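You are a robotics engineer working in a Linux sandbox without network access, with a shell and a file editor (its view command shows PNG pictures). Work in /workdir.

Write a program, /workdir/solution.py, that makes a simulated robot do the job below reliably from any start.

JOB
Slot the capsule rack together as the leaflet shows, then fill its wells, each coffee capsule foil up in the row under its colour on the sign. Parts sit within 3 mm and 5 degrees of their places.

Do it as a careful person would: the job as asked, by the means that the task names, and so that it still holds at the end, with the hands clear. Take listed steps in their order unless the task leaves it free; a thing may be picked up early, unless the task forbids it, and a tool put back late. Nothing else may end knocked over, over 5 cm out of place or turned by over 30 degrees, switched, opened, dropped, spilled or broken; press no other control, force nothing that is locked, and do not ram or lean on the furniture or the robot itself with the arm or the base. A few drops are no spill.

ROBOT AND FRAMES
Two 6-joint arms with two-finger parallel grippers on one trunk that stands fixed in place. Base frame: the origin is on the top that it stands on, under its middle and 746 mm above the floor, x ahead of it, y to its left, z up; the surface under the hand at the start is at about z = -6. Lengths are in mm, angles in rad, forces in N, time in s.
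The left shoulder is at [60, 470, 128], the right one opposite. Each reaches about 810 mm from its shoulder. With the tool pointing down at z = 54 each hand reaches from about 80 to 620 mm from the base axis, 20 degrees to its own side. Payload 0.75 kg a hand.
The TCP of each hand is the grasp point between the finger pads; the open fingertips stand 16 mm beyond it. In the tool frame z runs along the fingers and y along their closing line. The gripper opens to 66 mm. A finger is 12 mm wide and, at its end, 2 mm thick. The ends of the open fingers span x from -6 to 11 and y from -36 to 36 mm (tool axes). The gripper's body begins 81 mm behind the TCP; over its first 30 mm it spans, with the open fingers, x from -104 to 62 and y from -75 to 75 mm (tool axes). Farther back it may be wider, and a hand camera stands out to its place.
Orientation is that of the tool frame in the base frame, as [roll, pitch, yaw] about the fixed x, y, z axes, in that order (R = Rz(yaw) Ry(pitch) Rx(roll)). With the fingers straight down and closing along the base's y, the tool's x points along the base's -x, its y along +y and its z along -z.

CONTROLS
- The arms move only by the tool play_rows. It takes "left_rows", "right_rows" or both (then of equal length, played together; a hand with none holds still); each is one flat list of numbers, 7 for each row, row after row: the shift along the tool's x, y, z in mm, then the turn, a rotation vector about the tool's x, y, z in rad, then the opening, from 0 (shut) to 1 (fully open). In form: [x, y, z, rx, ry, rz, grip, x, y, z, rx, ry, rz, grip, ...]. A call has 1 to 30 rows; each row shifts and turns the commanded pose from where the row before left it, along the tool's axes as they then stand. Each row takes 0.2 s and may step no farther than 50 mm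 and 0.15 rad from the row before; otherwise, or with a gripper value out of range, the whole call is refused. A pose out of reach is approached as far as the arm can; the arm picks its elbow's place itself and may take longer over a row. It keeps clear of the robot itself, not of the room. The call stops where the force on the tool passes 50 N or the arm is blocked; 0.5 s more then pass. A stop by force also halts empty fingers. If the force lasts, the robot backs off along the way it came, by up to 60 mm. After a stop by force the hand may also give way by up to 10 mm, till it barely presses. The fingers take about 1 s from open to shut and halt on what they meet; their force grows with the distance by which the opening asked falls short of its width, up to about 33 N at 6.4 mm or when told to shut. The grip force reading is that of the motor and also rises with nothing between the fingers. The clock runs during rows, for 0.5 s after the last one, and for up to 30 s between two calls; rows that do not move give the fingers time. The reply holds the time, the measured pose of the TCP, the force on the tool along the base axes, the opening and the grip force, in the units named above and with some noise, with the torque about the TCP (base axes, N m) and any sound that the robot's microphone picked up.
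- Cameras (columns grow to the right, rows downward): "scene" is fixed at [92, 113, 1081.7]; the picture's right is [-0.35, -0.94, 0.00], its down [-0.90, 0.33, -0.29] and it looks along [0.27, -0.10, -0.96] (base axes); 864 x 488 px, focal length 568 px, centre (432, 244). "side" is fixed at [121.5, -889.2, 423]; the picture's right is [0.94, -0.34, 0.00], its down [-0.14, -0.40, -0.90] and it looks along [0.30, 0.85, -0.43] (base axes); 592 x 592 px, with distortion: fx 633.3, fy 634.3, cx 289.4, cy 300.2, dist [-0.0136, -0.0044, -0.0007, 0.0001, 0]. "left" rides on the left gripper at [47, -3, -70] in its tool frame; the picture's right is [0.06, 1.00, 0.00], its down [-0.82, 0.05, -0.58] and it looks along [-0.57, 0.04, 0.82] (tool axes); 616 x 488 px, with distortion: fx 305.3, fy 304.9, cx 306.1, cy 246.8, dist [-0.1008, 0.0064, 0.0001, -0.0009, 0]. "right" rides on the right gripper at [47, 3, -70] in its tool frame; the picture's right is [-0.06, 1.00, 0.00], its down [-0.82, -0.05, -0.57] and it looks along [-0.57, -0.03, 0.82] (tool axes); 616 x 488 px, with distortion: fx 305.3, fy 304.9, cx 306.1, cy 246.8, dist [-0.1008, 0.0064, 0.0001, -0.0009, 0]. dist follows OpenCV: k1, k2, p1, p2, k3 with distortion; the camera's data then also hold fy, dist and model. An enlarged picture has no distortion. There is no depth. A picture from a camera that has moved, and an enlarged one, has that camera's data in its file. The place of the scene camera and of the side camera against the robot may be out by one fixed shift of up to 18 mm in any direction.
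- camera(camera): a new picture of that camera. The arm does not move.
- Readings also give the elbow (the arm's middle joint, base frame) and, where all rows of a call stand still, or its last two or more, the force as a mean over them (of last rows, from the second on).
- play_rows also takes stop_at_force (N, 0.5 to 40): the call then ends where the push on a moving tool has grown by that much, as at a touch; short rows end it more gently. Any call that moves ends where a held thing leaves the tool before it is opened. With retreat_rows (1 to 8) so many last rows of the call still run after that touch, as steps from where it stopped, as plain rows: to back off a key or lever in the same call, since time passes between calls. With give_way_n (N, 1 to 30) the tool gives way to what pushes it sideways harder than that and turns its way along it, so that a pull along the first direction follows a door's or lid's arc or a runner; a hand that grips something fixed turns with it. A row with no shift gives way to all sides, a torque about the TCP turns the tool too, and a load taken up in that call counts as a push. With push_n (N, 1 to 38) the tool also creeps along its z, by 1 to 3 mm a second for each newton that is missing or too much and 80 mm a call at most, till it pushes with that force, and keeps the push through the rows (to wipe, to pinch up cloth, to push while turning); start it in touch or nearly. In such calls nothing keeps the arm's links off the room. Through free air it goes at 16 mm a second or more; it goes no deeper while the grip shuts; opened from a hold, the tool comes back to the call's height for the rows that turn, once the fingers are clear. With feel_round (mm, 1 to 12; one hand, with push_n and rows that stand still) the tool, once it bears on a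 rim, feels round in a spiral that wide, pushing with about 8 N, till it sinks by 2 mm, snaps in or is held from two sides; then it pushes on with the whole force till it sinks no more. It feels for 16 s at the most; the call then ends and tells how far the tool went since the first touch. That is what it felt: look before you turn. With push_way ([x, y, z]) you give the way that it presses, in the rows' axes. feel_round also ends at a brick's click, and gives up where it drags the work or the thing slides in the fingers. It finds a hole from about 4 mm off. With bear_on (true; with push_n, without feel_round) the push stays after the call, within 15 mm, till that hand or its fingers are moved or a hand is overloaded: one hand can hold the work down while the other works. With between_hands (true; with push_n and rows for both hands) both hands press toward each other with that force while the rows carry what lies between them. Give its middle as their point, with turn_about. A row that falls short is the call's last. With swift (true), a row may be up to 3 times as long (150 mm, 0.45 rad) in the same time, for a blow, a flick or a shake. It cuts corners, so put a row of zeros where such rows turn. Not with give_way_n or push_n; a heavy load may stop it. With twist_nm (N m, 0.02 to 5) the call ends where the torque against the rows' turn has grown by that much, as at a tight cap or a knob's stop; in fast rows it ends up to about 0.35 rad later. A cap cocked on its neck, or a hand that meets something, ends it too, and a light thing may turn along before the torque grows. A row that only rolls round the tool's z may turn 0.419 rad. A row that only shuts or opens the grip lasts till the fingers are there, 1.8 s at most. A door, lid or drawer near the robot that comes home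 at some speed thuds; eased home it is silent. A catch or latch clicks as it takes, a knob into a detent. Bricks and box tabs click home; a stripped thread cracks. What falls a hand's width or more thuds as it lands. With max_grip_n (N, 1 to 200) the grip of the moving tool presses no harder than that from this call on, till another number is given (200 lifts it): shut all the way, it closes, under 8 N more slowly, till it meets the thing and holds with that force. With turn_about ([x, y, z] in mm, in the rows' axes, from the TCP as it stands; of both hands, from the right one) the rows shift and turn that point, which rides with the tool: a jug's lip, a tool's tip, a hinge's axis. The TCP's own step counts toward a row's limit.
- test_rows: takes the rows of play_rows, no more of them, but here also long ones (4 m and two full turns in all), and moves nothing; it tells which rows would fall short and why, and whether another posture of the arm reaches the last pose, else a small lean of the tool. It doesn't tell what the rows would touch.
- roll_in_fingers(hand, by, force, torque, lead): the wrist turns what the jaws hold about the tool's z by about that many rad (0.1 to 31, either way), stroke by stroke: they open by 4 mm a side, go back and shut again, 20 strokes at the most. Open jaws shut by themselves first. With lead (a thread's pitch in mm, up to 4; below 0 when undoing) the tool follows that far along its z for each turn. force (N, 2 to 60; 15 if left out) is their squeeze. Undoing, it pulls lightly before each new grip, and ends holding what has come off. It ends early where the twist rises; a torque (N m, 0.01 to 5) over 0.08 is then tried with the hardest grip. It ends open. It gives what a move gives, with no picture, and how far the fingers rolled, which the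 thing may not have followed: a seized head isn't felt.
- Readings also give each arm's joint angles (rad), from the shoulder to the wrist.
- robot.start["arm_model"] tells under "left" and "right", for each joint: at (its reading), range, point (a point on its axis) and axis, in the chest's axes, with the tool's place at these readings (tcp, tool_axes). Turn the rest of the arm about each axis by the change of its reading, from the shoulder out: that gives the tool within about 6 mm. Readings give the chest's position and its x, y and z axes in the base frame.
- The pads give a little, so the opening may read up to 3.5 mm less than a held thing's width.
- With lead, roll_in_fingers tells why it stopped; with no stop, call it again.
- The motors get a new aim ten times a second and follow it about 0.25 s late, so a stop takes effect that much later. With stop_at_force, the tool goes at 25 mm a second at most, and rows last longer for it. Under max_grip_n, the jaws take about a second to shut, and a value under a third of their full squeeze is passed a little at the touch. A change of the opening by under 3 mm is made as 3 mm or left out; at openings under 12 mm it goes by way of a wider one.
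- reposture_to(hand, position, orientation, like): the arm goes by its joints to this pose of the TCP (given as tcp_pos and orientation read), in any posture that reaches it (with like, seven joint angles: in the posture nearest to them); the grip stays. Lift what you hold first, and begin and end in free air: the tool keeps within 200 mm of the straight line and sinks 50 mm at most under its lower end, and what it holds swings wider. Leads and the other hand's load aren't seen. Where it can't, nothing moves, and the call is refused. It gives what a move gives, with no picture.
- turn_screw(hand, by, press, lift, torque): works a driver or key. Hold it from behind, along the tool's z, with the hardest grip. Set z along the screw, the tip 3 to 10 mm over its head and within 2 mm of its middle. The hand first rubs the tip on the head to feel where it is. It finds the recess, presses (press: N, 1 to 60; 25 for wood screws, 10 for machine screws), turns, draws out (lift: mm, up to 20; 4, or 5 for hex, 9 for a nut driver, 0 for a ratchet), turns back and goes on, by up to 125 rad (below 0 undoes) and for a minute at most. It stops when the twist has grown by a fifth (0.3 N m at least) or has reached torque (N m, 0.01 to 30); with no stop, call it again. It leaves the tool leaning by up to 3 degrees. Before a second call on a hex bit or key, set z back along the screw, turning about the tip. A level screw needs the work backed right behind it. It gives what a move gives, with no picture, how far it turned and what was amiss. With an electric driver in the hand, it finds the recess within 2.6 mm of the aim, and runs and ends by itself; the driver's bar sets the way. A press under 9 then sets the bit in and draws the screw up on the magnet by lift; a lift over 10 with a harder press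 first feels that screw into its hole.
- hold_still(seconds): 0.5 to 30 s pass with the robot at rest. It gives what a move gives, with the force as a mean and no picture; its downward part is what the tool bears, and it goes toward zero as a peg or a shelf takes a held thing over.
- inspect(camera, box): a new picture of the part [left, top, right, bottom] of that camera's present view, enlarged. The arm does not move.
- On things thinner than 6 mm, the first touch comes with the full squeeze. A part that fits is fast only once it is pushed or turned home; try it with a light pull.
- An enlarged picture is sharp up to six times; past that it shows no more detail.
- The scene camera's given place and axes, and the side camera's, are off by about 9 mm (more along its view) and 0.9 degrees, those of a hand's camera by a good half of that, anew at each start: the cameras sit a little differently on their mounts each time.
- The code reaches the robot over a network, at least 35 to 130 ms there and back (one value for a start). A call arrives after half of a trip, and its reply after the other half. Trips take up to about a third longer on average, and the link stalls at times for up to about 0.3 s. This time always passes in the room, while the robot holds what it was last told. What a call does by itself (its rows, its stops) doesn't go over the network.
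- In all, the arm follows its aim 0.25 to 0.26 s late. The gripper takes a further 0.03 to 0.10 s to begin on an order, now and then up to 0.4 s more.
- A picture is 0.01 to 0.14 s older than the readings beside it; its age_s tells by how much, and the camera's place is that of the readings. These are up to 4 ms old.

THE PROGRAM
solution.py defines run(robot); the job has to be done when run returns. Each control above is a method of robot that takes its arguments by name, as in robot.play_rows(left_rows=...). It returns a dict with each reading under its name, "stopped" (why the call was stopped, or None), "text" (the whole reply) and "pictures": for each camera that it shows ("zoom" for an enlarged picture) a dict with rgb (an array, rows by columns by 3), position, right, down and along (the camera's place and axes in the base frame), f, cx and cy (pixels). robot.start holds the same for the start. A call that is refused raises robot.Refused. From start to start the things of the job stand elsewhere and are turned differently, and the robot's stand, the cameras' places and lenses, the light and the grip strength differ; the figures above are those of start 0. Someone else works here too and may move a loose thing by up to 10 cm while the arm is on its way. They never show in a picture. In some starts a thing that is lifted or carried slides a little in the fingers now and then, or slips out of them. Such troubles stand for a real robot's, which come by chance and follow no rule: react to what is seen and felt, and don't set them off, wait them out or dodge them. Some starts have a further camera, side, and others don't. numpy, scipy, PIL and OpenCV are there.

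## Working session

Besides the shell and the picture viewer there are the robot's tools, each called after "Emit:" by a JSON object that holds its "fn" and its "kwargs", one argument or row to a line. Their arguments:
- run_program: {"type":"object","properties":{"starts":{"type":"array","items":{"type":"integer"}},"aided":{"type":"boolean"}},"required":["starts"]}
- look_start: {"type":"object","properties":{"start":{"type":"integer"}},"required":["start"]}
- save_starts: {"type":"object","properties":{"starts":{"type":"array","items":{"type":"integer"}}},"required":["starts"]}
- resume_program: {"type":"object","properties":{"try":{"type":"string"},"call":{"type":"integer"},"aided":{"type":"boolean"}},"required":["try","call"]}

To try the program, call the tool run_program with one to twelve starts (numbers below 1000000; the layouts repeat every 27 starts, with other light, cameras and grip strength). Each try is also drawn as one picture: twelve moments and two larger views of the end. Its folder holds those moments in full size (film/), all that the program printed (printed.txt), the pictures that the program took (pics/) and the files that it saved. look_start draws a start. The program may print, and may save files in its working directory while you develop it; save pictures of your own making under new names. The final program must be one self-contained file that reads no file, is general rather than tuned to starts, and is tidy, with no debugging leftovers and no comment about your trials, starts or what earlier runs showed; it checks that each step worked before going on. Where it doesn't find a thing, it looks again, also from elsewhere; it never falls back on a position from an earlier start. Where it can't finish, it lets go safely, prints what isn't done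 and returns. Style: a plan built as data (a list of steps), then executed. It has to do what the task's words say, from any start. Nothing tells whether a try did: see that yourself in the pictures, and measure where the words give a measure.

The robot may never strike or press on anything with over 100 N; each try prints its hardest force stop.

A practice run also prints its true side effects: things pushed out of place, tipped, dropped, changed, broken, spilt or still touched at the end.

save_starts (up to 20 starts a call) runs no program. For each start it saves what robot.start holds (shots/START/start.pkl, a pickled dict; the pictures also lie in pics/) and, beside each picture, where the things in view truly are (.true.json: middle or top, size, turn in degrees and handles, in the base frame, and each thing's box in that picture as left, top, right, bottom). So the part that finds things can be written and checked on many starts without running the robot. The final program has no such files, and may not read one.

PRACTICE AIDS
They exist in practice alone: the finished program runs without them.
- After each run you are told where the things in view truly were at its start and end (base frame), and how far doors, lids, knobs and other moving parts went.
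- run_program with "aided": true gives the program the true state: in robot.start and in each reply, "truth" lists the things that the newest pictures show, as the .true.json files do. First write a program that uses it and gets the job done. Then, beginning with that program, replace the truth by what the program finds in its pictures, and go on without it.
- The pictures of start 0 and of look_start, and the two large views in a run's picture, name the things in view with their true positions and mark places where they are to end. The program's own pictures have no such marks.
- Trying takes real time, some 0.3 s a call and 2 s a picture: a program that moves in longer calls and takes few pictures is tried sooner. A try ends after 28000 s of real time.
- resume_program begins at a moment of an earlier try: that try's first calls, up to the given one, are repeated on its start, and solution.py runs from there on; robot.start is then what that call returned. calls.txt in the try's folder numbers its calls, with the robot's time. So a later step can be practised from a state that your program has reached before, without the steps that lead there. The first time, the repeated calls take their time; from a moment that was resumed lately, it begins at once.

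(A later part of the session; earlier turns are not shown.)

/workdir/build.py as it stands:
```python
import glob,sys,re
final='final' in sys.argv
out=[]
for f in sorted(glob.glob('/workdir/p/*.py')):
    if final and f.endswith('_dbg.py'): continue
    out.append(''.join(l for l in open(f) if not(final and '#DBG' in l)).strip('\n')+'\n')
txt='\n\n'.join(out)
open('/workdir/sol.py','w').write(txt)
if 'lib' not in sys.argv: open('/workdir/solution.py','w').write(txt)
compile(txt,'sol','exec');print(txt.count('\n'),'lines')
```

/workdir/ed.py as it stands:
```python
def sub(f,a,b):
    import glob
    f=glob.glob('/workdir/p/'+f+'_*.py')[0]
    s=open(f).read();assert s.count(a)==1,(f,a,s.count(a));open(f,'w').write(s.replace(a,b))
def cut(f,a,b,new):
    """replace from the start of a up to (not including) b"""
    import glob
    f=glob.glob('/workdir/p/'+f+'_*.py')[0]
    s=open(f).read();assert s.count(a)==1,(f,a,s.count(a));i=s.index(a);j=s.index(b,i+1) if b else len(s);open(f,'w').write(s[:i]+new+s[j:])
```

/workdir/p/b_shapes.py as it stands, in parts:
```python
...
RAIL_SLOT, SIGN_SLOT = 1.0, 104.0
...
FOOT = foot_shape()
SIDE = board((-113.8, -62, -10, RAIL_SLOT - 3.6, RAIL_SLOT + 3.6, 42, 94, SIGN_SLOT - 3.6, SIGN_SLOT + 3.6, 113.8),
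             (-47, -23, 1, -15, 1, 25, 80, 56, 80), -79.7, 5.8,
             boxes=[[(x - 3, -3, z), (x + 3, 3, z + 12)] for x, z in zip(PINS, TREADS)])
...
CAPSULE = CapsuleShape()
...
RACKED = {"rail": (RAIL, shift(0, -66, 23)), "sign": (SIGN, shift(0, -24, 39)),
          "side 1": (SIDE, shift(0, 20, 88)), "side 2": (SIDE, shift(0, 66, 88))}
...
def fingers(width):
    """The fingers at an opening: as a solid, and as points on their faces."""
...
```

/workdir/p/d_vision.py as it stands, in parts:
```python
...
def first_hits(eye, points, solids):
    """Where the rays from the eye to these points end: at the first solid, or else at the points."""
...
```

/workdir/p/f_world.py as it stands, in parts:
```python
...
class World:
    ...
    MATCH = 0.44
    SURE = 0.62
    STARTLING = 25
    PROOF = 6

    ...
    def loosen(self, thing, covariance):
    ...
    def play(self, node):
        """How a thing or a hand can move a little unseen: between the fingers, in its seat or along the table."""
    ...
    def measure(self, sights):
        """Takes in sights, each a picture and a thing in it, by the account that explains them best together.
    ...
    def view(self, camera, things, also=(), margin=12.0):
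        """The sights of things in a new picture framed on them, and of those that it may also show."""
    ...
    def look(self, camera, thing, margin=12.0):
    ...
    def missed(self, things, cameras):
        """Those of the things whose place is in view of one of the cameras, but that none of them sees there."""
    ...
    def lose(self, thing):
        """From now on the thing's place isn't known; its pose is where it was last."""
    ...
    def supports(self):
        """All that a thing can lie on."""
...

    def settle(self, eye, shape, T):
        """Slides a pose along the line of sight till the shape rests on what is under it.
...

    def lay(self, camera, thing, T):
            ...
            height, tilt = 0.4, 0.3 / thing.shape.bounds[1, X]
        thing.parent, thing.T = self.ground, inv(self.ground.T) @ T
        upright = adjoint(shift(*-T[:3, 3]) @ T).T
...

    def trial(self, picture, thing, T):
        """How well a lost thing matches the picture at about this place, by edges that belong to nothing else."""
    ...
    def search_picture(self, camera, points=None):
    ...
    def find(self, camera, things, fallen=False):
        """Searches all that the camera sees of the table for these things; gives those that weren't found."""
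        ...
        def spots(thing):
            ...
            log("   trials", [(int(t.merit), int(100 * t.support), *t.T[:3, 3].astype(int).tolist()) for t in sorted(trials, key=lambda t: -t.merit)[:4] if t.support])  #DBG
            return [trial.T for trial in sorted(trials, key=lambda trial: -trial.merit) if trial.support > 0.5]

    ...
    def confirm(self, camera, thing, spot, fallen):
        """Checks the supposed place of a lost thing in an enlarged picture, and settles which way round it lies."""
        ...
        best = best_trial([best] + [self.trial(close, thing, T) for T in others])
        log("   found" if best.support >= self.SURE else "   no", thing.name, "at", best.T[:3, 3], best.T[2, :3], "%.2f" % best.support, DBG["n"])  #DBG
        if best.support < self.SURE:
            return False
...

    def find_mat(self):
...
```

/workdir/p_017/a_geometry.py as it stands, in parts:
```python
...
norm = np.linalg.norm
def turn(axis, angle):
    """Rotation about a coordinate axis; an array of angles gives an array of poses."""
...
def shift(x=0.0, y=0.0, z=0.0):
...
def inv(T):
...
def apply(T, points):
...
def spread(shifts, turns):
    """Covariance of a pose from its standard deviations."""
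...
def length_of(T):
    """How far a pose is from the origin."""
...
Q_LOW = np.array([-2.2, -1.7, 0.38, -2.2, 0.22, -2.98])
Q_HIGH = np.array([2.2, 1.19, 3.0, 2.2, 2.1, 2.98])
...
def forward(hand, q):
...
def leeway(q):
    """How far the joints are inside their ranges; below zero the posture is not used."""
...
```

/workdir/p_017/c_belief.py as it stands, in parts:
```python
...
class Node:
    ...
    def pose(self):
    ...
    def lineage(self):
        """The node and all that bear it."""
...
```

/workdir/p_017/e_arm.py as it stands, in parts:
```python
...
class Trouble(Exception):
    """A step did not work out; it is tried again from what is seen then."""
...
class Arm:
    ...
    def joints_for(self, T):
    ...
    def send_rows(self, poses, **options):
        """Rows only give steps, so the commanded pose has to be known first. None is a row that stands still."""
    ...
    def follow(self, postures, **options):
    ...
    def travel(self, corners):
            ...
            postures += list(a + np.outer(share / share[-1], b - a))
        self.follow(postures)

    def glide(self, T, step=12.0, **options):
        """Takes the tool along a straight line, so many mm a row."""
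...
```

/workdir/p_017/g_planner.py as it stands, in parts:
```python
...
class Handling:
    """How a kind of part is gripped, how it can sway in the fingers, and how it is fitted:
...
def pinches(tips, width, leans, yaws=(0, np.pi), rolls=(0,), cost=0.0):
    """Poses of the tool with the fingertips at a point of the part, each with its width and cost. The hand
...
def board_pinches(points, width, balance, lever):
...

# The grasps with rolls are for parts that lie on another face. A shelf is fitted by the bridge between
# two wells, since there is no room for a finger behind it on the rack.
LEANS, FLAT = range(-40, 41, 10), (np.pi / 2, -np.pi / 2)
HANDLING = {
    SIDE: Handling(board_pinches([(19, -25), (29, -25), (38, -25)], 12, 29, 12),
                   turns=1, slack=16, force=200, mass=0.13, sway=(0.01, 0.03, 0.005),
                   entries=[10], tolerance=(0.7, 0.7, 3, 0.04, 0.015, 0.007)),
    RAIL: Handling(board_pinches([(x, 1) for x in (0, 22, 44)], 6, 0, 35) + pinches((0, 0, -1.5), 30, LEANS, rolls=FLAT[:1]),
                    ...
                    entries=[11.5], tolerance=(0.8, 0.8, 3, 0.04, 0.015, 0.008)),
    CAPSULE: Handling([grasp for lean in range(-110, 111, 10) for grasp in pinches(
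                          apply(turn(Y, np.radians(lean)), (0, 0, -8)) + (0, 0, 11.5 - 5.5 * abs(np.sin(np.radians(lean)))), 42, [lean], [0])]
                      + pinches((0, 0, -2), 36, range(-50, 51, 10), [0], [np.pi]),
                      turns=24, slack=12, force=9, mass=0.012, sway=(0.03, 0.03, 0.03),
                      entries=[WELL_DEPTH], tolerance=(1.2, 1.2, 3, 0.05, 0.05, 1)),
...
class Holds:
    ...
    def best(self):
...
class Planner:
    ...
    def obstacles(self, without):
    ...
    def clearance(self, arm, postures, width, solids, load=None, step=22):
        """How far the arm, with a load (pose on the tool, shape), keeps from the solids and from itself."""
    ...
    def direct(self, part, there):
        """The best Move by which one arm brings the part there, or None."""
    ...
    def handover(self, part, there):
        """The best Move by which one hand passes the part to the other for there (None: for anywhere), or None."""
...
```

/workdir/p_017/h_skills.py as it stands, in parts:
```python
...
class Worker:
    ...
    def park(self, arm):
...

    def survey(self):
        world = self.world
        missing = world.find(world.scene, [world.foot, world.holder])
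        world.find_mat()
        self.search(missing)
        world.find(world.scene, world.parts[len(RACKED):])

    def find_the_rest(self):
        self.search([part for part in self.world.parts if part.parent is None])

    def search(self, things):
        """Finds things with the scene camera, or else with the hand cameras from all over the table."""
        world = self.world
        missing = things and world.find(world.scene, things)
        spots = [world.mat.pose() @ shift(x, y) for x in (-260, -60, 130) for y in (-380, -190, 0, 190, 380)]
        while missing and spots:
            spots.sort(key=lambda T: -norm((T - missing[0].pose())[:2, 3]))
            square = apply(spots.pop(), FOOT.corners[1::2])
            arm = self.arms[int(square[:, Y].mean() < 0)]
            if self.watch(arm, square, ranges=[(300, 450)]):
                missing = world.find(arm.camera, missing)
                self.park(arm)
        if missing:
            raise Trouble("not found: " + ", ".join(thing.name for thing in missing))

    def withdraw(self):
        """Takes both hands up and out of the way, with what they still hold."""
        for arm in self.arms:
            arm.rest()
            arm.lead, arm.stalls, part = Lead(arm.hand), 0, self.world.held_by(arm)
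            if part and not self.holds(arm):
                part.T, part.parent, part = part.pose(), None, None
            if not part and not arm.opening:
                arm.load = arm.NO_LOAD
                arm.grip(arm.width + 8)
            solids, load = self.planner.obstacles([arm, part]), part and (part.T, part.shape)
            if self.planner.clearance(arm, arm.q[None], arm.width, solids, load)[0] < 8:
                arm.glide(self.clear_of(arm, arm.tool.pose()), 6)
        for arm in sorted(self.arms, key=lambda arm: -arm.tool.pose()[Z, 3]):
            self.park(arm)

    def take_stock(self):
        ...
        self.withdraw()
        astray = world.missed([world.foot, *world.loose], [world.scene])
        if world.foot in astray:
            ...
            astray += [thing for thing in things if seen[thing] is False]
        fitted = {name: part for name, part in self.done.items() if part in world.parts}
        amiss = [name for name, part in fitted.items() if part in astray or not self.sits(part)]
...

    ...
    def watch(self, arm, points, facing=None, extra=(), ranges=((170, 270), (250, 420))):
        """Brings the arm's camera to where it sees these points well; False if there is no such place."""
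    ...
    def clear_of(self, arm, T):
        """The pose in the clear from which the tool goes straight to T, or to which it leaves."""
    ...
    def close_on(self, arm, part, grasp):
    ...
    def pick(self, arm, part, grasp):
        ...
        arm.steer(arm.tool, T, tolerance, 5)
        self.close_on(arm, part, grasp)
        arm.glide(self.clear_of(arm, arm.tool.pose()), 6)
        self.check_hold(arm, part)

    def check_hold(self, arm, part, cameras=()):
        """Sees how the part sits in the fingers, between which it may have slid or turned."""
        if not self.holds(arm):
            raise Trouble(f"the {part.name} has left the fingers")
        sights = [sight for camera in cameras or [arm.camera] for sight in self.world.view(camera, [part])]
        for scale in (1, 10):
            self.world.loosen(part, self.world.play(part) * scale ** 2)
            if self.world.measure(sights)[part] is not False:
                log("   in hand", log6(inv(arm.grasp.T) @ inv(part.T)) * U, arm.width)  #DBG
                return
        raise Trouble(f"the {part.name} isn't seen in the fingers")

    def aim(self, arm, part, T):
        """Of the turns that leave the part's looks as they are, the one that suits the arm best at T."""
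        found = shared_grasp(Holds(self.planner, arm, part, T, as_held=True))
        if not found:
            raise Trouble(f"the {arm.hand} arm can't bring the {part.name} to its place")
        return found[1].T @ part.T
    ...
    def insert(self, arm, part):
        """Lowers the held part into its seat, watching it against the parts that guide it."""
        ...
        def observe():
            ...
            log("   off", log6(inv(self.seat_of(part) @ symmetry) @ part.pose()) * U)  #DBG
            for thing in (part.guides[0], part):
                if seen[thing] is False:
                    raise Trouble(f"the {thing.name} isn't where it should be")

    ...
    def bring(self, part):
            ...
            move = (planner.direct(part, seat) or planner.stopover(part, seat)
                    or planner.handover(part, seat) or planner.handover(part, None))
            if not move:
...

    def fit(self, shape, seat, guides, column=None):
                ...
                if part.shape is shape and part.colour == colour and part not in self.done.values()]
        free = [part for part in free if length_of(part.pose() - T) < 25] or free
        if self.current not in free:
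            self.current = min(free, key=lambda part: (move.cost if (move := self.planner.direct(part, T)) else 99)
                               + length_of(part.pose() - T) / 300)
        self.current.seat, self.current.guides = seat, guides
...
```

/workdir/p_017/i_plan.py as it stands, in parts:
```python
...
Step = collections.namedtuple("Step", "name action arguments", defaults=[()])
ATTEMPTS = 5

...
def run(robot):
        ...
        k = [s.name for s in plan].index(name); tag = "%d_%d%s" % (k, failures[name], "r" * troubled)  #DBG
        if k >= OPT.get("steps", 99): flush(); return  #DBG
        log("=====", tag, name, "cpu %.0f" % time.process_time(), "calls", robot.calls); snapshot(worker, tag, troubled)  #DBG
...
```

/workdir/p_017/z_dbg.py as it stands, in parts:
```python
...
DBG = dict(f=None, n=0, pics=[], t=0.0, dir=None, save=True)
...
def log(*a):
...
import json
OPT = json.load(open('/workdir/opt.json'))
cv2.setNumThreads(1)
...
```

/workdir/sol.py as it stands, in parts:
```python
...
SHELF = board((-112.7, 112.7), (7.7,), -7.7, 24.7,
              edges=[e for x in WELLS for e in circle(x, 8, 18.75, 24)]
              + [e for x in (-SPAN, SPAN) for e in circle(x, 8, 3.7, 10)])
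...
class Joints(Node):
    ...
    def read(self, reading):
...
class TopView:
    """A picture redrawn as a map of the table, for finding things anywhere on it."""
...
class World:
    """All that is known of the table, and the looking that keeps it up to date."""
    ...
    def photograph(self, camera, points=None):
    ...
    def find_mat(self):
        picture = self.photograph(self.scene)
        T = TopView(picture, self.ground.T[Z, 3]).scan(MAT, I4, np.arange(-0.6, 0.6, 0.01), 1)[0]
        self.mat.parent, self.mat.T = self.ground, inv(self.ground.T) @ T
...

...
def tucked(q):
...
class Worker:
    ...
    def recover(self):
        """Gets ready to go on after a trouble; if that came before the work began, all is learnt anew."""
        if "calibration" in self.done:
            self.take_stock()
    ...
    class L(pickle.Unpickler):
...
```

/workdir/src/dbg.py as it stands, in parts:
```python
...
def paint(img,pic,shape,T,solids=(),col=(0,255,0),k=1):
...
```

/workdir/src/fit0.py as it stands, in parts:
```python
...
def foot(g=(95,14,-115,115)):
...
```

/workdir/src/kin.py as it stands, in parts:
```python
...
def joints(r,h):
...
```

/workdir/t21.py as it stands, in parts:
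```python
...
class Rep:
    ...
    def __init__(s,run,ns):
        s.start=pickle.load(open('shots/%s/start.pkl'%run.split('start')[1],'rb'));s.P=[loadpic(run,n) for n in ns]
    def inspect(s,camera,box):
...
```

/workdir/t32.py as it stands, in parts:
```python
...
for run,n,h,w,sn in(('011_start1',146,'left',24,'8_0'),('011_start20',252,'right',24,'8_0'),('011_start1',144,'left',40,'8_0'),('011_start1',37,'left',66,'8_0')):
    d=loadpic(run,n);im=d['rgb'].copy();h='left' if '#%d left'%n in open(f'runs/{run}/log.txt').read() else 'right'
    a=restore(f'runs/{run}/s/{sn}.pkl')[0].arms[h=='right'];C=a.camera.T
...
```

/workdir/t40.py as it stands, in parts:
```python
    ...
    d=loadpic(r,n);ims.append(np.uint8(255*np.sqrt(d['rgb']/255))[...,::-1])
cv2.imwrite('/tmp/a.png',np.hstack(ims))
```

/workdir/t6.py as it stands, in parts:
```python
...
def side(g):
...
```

```bash
cd /workdir && python - <<'E'
import sys;sys.path.insert(0,'/workdir')
from ed import *
cut('f','    def settle(self','        thing.parent, thing.T = self.ground, inv','''    def ground_under(self, shape, T, inset):
        """The heights over the mat of what is under a shape, short of its outline by the inset."""
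        points = shape.points(9) * np.maximum(1 - inset / shape.bounds[1], 0)
        return first_hits(T[:3, 3] + (0, 0, 1e5), apply(T, points) - (0, 0, 500), self.supports())[:, Z] - self.ground.T[Z, 3]

    def lay(self, camera, thing, T):
        """Supposes a lost thing to lie where the camera sees T: level on the table, or tilted on uneven ground."""
        eye = camera.pose()[:3, 3]
        ray = T[:3, 3] - eye
        T = shift(*first_hits(eye, T[None, :3, 3], self.supports())[0] - T[:3, 3]) @ T
        for _ in range(2):
            ground = self.ground_under(thing.shape, T, 8)
            bottom = apply(inv(self.ground.T) @ T, thing.shape.corners)[:, Z].min()
            T = shift(*ray * (ground.max() - min(0.4 * np.ptp(ground), 12) - bottom) / ray[Z]) @ T
        height, tilt = np.clip(np.ptp(ground) / 2, 4, 12), 0.15 if np.ptp(ground) < 12 else 0.25
        if T[Z, Z] > 0.999 and ground.max() < 1 and np.ptp(self.ground_under(thing.shape, T, -3)) < 1:
            height, tilt = 0.4, 0.3 / thing.shape.bounds[1, X]
''')
cut('h','    def survey(self','    def withdraw','''    def survey(self):
        world = self.world
        missing = world.find(world.scene, [world.foot, world.holder])
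        world.find_mat()
        for thing in self.search(missing):
            raise Trouble(f"the {thing.name} wasn't found")
        world.find(world.scene, world.parts[len(RACKED):])

    def find_the_rest(self):
        self.search([part for part in self.world.parts if part.parent is None])

    def search(self, things):
        """Finds things with the scene camera, or else with the hand cameras from all over the table.
        Gives those that weren't found."""
        world = self.world
        missing = things and world.find(world.scene, things, fallen=True)
        missing = [thing for thing in things if thing in missing or thing in world.parts and not self.examine(thing)]
        spots = [world.mat.pose() @ shift(x, y) for x in (-260, -60, 130) for y in (-380, -190, 0, 190, 380)]
        while missing and spots:
            spots.sort(key=lambda T: -norm((T - missing[0].pose())[:2, 3]))
            if arm := self.visit(apply(spots.pop(), FOOT.corners[1::2]), (300, 450)):
                missing = world.find(arm.camera, missing, fallen=True)
                self.park(arm)
        return missing

    def visit(self, points, distances):
        """Gives the arm that has brought its camera over these points, or None."""
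        arms = self.arms[::1 if points[:, Y].mean() > 0 else -1]
        return next((arm for arm in arms if self.watch(arm, points, ranges=[distances])), None)

    def examine(self, part):
        """Whether a hand's camera bears out what the scene camera has found."""
        world, T = self.world, part.pose()
        points = apply(T, part.shape.points(30))
        if arm := self.visit(points[points[:, Z] >= points[:, Z].mean()], (190, 330)):
            world.lose(part)
            world.confirm(arm.camera, part, T, fallen=True)
            self.park(arm)
        return part.parent and world.look(world.scene, part) is not False

''')
sub('h','''                part.T, part.parent, part = part.pose(), None, None
''','''                self.world.lose(part)
                part = None
''')
cut('h','''        astray = world.missed([world.foot''','''        fitted = {name''','''        if self.current in world.loose or self.current and not self.current.parent:
            world.find(world.scene, [self.current], fallen=True)
        astray = world.missed([world.foot, world.holder, *world.loose], [world.scene])
        for base in (world.foot, world.holder):
            if base in astray:
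                world.loosen(base, spread((40, 40, 0), (0, 0, 0.15)))
            things = [thing for thing in world.things if base in thing.lineage()]
            seen = world.measure(world.view(world.scene, things, margin=100 if base in astray else 12))
            astray += [thing for thing in things if seen[thing] is False]
''')
sub('h','''            for thing in (part.guides[0], part):
                if seen''','''            for thing in (*part.guides, part):
                if seen''')
sub('h','''        free = [part for part in free if length_of(part.pose() - T) < 25] or free
''','''        free = [part for part in free if length_of(part.pose() - T) < 25] or free
        if not free:
            raise Trouble("no such part was found")
''')
sub('h','''        self.close_on(arm, part, grasp)
        arm.glide(self.clear_of(arm, arm.tool.pose()), 6)
        self.check_hold(arm, part)
''','''        self.close_on(arm, part, grasp)
        if part.shape is SIDE and part.pose()[Z, Z] < 0.7:
            self.hoist(arm, part)
        arm.glide(self.clear_of(arm, arm.tool.pose()), 6)
        self.check_hold(arm, part)

    def hoist(self, arm, side):
        """A side that lies flat is too heavy to be held level. Raised by its post, it swings upright in the fingers."""
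        T, tool, edge = side.pose(), arm.tool.pose(), shift(z=SIDE.bounds[0, Z])
        upright = T @ edge @ turn(X, np.linspace(0, -np.arctan2(T[Z, Y], T[Z, Z]), 28)) @ inv(edge)
        grip = apply(inv(side.T), (2.5, 0, 12))
        arc = apply(upright, grip) - apply(T, grip)
        solids = self.planner.obstacles([side, arm])
        for share in (1, 0.6, 0.3, 0):
            postures = arm.joints_for(shift(*(arc * (share, share, 1) + (0, 0, 3)).T) @ tool)
            if leeway(postures).min() > 0 and self.planner.clearance(arm, postures[3:], arm.width, solids).min() > 5:
                break
        arm.follow(np.clip(postures, Q_LOW, Q_HIGH), free=False)
        side.T = inv(shift(*arc[-1]) @ tool) @ upright[-1]
        self.world.loosen(side, 25 * self.world.play(side))
''')
sub('h','''                    or planner.handover(part, seat) or planner.handover(part, None))''','''                    or planner.handover(part, seat) or planner.handover(part, None) or planner.direct(part, None))''')
sub('g','''board_pinches([(19, -25), (29, -25), (38, -25)], 12, 29, 12),
''','''board_pinches([(19, -25), (29, -25), (38, -25)], 12, 29, 12)
                   + [grasp for roll in FLAT for grasp in pinches((SIGN_SLOT, 62 * np.sign(roll), -4), 20, (-10, 0, 10), FLAT, [roll])],
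''')
cut('g','    CAPSULE: Handling(','''                      turns=24''','''    CAPSULE: Handling(rim_pinches(range(-110, 111, 10)) + pinches((0, 0, -2), 36, range(-50, 51, 10), [0], [np.pi]),
''')
sub('g','''# The grasps with rolls''','''def rim_pinches(leans):
    """The fingertips reach 8 mm past the widest place of a capsule's rim."""
    sines, cosines = np.sin(np.radians(leans)), np.cos(np.radians(leans))
    return [grasp for lean, s, c in zip(leans, sines, cosines)
            for grasp in pinches((-8 * s, 0, 11.5 - 8 * c - 5.5 * abs(s)), 42, [lean], [0])]


# The grasps with rolls''')
sub('e','''        self.follow(postures)

    def glide''','''        chaos(self, postures)  #DBG
        self.follow(postures)

    def glide''')
sub('i','ATTEMPTS = 5','ATTEMPTS = 7')
sub('i','''        if k >= OPT.get''','''        DBG["step"] = k  #DBG
        if k >= OPT.get''')
open('p/z_dbg.py','a').write('''def chaos(arm, postures):
    if 'drop' not in OPT or not arm.load[0]: return
    if 'rng' not in DBG:
        r = DBG['rng'] = np.random.default_rng(int(abs(sum(arm.robot.start['left_tcp_pos'])) / 10) + OPT.get('seed', 0))
        DBG['drops'] = [r.choice(g) for g in OPT['drop']]
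    if DBG['step'] not in DBG['drops']: return
    DBG['drops'].remove(DBG['step'])
    z = forward(arm.hand, np.array(postures))[:, 2, 3]
    k = DBG['rng'].choice(np.flatnonzero(z < z.min() + OPT.get('high', 60)))
    arm.follow(postures[:k + 1]); log('CHAOS', arm.tool.pose()[:3, 3])
    arm.opening = min(arm.width + 8, 66); arm.send_rows([None] * 5); arm.grip(0)
    raise Trouble('dropped on purpose')
''')
E
python build.py && for r in 017_start107 017_start118 015_start13; do head -30 runs/$r/log.txt | grep -c "#"; done; sed -i "s#open('shots/%s/start.pkl'%run.split('start')\[1\],'rb'));s.P=\[loadpic(run,n) for n in ns\]#open('shots/0/start.pkl','rb'));s.P=[loadpic(run,n) for n in ns];s.start['pictures']['scene']=s.P[0]#" t21.py && python t21.py 017_start125 23 2>&1 | cut -c1-130 | grep -v "#\|tilt 0"
```

```text
2247 lines
25
25
25
   trials [(332, 74, 370, 34, 9), (105, 51, 641, -276, 9), (92, 53, 410, 316, 9), (37, 47, 368, 314, 9)]
   found foot at [370.25  35.19   9.  ] [0. 0. 1.] 0.81 2
   trials [(296, 66, 447, 317, -2), (168, 58, 446, 273, 5), (144, 59, 406, 286, 5), (107, 54, 448, 245, 5)]
   found holder at [447.47 333.34  -2.85] [0. 0. 1.] 0.78 3
[]
Traceback (most recent call last):
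  File "/workdir/t21.py", line 16, in <module>
    print(w.find(w.scene,[w.foot,w.holder]));w.find_mat();print(w.find(w.scene,w.parts[4:]),time.time()-t)
                                             ~~~~~~~~~~^^
  File "/workdir/sol.py", line 1254, in find_mat
    T = TopView(picture, self.ground.T[Z, 3]).scan(MAT, I4, np.arange(-0.6, 0.6, 0.01), 1)[0]
        ~~~~~~~^^^^^^^^^^^^^^^^^^^^^^^^^^^^^^
  File "/workdir/sol.py", line 719, in __init__
    self.maps = widened(edge_maps(self.image) * picture.unexplained(seen), 3) * self.shown
                                                ~~~~~~~~~~~~~~~~~~~^^^^^^
  File "/workdir/sol.py", line 604, in unexplained
    return np.isinf(self.known.query(self.pixels(points), distance_upper_bound=2.5)[0])
                    ^^^^^^^^^^^^^^^^
AttributeError: 'NoneType' object has no attribute 'query'
```

```bash
cd /workdir && python - <<'E'
import sys;sys.path.insert(0,'/workdir')
from ed import *
sub('f','''        picture = self.photograph(self.scene)
        T = TopView(picture, self.ground.T[Z, 3])''','''        picture = self.search_picture(self.scene)
        T = TopView(picture, self.ground.T[Z, 3])''')
E
python build.py; cat > t41.py <<'E'
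from t21 import *
import sol
DBG['echo']=False
for r in sys.argv[1:]:
  for f in sorted(glob.glob(f'runs/{r}/layout.pkl')):
    run=f.split('/')[1];L=pickle.load(open(f,'rb'))
    n=max(int(l.split('#')[1].split()[0]) for l in open(f'runs/{run}/log.txt').read().split('calibration')[0].split('\n') if '#' in l)
    w=World(Rep(run,range(1,n+1)));t=time.time();N=[]
    sol.log=lambda *a:N.append(a) if a[0] in("   no","   found") else None
    for a in w.arms:a.joints.read(tucked([.9 if a.hand=="left" else -.9,0,0,0,0,0]))
    m=w.find(w.scene,[w.foot,w.holder]);w.find_mat();m+=w.find(w.scene,w.parts[4:])
    A=L['foot']@inv(w.foot.pose())
    e=[min((norm((A@p.pose()-T)[:3,3]),norm((A@p.pose()-T)[:3,2])) for k,T in L.items() if k[:5]==p.name[:5]) for p in w.things]
    print(run,'%.0fs'%(time.time()-t),'missing',[x.name for x in m],'no',sum(a[0]=='   no' for a in N),'min',min(a[5] for a in N if a[0]!='   no'),'err',np.max(e,0),flush=True)
E
python t41.py '01[57]*'
```

```text
2247 lines
015_start11 7s missing ['shelf 4'] no 4 min 0.68 err [4.75 0.05]
015_start13 7s missing [] no 0 min 0.76 err [3.62 0.05]
015_start16 7s missing [] no 0 min 0.78 err [3.14 0.02]
015_start19 7s missing [] no 0 min 0.65 err [3.83 0.05]
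015_start4 7s missing [] no 0 min 0.74 err [1.45 0.04]
015_start6 16s missing ['shelf 4'] no 6 min 0.65 err [7.36 0.3 ]
017_start107 7s missing [] no 0 min 0.76 err [4.61 0.01]
017_start118 8s missing [] no 0 min 0.63 err [1.46 0.01]
017_start122 8s missing [] no 0 min 0.67 err [1.14 0.  ]
017_start125 6s missing [] no 0 min 0.77 err [2.04 0.01]
017_start129 6s missing [] no 0 min 0.78 err [2.9  0.01]
017_start130 6s missing [] no 0 min 0.65 err [2.73 0.01]
```

```bash
cd /workdir && for r in 015_start11 015_start6 017_start118 017_start130; do grep -m6 "#.*\(shelf\|holder\)" runs/$r/log.txt | awk '{printf "%s %s%s %s; ", $2,$4,$5,$6}'; echo; python t21.py $r 22 2>&1 | cut -c1-130 | grep  "found.* 0\.6[0-9] \| no " ; done; python t21.py 015_start11 22 2>&1 | grep trials | cut -c1-120
```

```text
#3 holder0.84/621 [-0.; #6 shelf1 0.81/358; #7 shelf2 0.76/386; #8 shelf3 0.81/376; #9 shelf4 0.68/278; #28 holder0.75/738 [; 
   no shelf 1 at [ 255.48 -215.12   10.24] [0. 0. 1.] 0.58 6
   no shelf 2 at [ 256.46 -215.77   10.07] [0. 0. 1.] 0.60 8
   no shelf 3 at [ 255.65 -215.13    9.99] [0. 0. 1.] 0.58 10
   found shelf 3 at [ 62.19 303.25   5.19] [0. 0. 1.] 0.68 11
   no shelf 4 at [ 255.42 -215.27    9.97] [0. 0. 1.] 0.58 12
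#3 holder0.80/882 [-0.; #7 shelf1 0.71/562; #10 shelf2 0.67/560; #30 shelf3 0.77/264; #34 shelf4 0.73/295; #41 holder0.84/526 [-1.8; 
   no shelf 1 at [ 192.13 -210.8     3.91] [0. 0. 1.] 0.59 6
   no shelf 2 at [ 187.89 -216.35    3.6 ] [0. 0. 1.] 0.60 8
   no shelf 2 at [200.71 376.41   3.6 ] [0. 0. 1.] 0.61 9
   found shelf 2 at [200.6  376.37   3.6 ] [0. 0. 1.] 0.65 10
   no shelf 3 at [ 187.48 -216.42    3.56] [0. 0. 1.] 0.60 11
   found shelf 3 at [296.62 362.55   6.76] [0. 0. 1.] 0.67 12
   no shelf 4 at [ 183.73 -217.21    3.37] [0. 0. 1.] 0.60 13
   no shelf 4 at [ 217.79 -267.7     3.37] [0. 0. 1.] 0.38 14
#5 holder0.83/874 [-0.6; #7 shelf1 0.63/534; #8 shelf2 0.79/566; #9 shelf3 0.64/369; #10 shelf4 0.81/566; #29 holder0.82/554 [-2.; 
   found shelf 1 at [ 215.56 -389.43   -3.64] [0. 0. 1.] 0.63 6
#3 holder0.76/685 [-0.5; #6 shelf1 0.83/314; #7 shelf2 0.83/319; #8 shelf3 0.65/483; #9 shelf4 0.74/300; #28 holder0.82/747 [-1.3; 
   found shelf 4 at [227.33 319.33   4.9 ] [0. 0. 1.] 0.65 9
   trials [(392, 74, 337, 65, 9), (378, 73, 337, 65, 9), (347, 70, 337, 65, 9), (-1, 43, 336, 97, 9)]
   trials [(516, 80, 448, 348, 5), (214, 59, 448, 345, 5), (82, 49, 402, 344, 5), (-4, 43, 361, 324, 5)]
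   trials [(212, 80, 256, -214, 10), (209, 81, 369, -274, 13), (206, 80, 369, -274, 13), (171, 77, 312, 337, 13)]
   trials [(219, 81, 257, -215, 10), (170, 77, 313, 336, 13), (103, 71, 63, 302, 5), (43, 53, 317, 295, 21)]
   trials [(210, 80, 257, -214, 9), (94, 70, 63, 303, 5), (28, 51, 67, 299, 9), (15, 49, 28, 315, 5)]
   trials [(209, 80, 256, -214, 9), (-39, 34, 108, 283, 14)]
```

```bash
cd /workdir && cat > t42.py <<'E'
from t21 import *
import sol
ims=[]
for run,xy in(('015_start11',(255,-215)),('015_start6',(188,-215)),('015_start6',(200,376)),('017_start118',(215,-389))):
    DBG['echo']=False
    w=World(Rep(run,range(1,22)))
    for a in w.arms:a.joints.read(tucked([.9 if a.hand=="left" else -.9,0,0,0,0,0]))
    w.find(w.scene,[w.foot,w.holder]);w.find_mat();R=[]
    m=w.match
    def mm(p,t,*a):
        f=m(p,t,*a)
        if p.f>800 and norm(t.pose()[:2,3]-xy)<15:R.append((p,f,t.pose()[:3,3]))
        return f
    w.match=mm;w.find(w.scene,w.parts[4:8])
    p,f,c=R[0];print(run,c,[(round(f.support,2),round(f.score,2)) for p,f,c in R],(p.camera.pose()@f.T)[2],p.f)
    ims.append(cv2.resize(paint(np.uint8(p.image),p,SHELF,f.T)[...,::-1],None,fx=.72,fy=.72,interpolation=cv2.INTER_AREA))
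cv2.imwrite('/tmp/a.png',np.vstack([np.hstack(ims[:2]),np.hstack(ims[2:])]))
E
python t42.py
```

```text
015_start11 [ 256.81 -214.49   10.24] [(np.float64(0.58), np.float64(0.59)), (np.float64(0.6), np.float64(0.6)), (np.float64(0.58), np.float64(0.59)), (np.float64(0.58), np.float64(0.59))] [ 0.02 -0.09  1.   12.97] 2623.5
015_start6 [ 191.52 -210.86    3.91] [(np.float64(0.59), np.float64(0.6)), (np.float64(0.6), np.float64(0.6)), (np.float64(0.6), np.float64(0.6)), (np.float64(0.6), np.float64(0.6))] [0.07 0.14 0.99 0.92] 1957.5
015_start6 [200.24 376.34   3.6 ] [(np.float64(0.61), np.float64(0.62)), (np.float64(0.65), np.float64(0.65)), (np.float64(0.61), np.float64(0.62))] [ 0.02 -0.3   0.95  0.68] 2910.6
017_start118 [ 215.61 -389.14   -3.64] [(np.float64(0.63), np.float64(0.63)), (np.float64(0.64), np.float64(0.64))] [ 0.01 -0.    1.   -7.62] 2867.4
```

View /tmp/a.png

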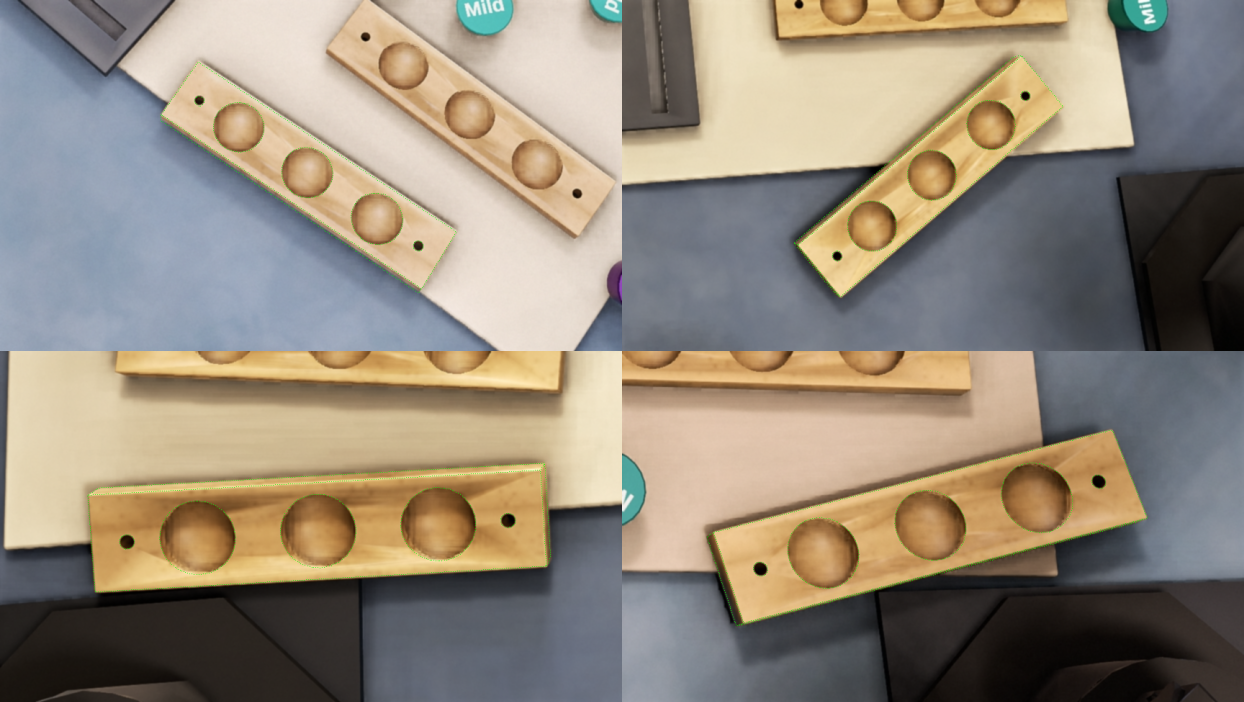

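```bash
cd /workdir && python - <<'E'
import sys;sys.path.insert(0,'/workdir')
from ed import *
sub('f','''        log("   found" if best.support >= self.SURE else "   no",''','''        log("   found" if best.support >= (self.SURE if thing.shape is CAPSULE else self.LIKELY) else "   no",''')
sub('f','''        if best.support < self.SURE:''','''        if best.support < (self.SURE if thing.shape is CAPSULE else self.LIKELY):''')
sub('f','''if trial.support > 0.5]''','''if trial.support > self.MATCH]''')
sub('f','''    SURE = 0.62
''','''    LIKELY = 0.52
    SURE = 0.62
''')
E
python build.py; echo '{"steps":8,"drop":[[4,5],[6,7]],"high":80}' > opt.json
```

```text
2248 lines
```

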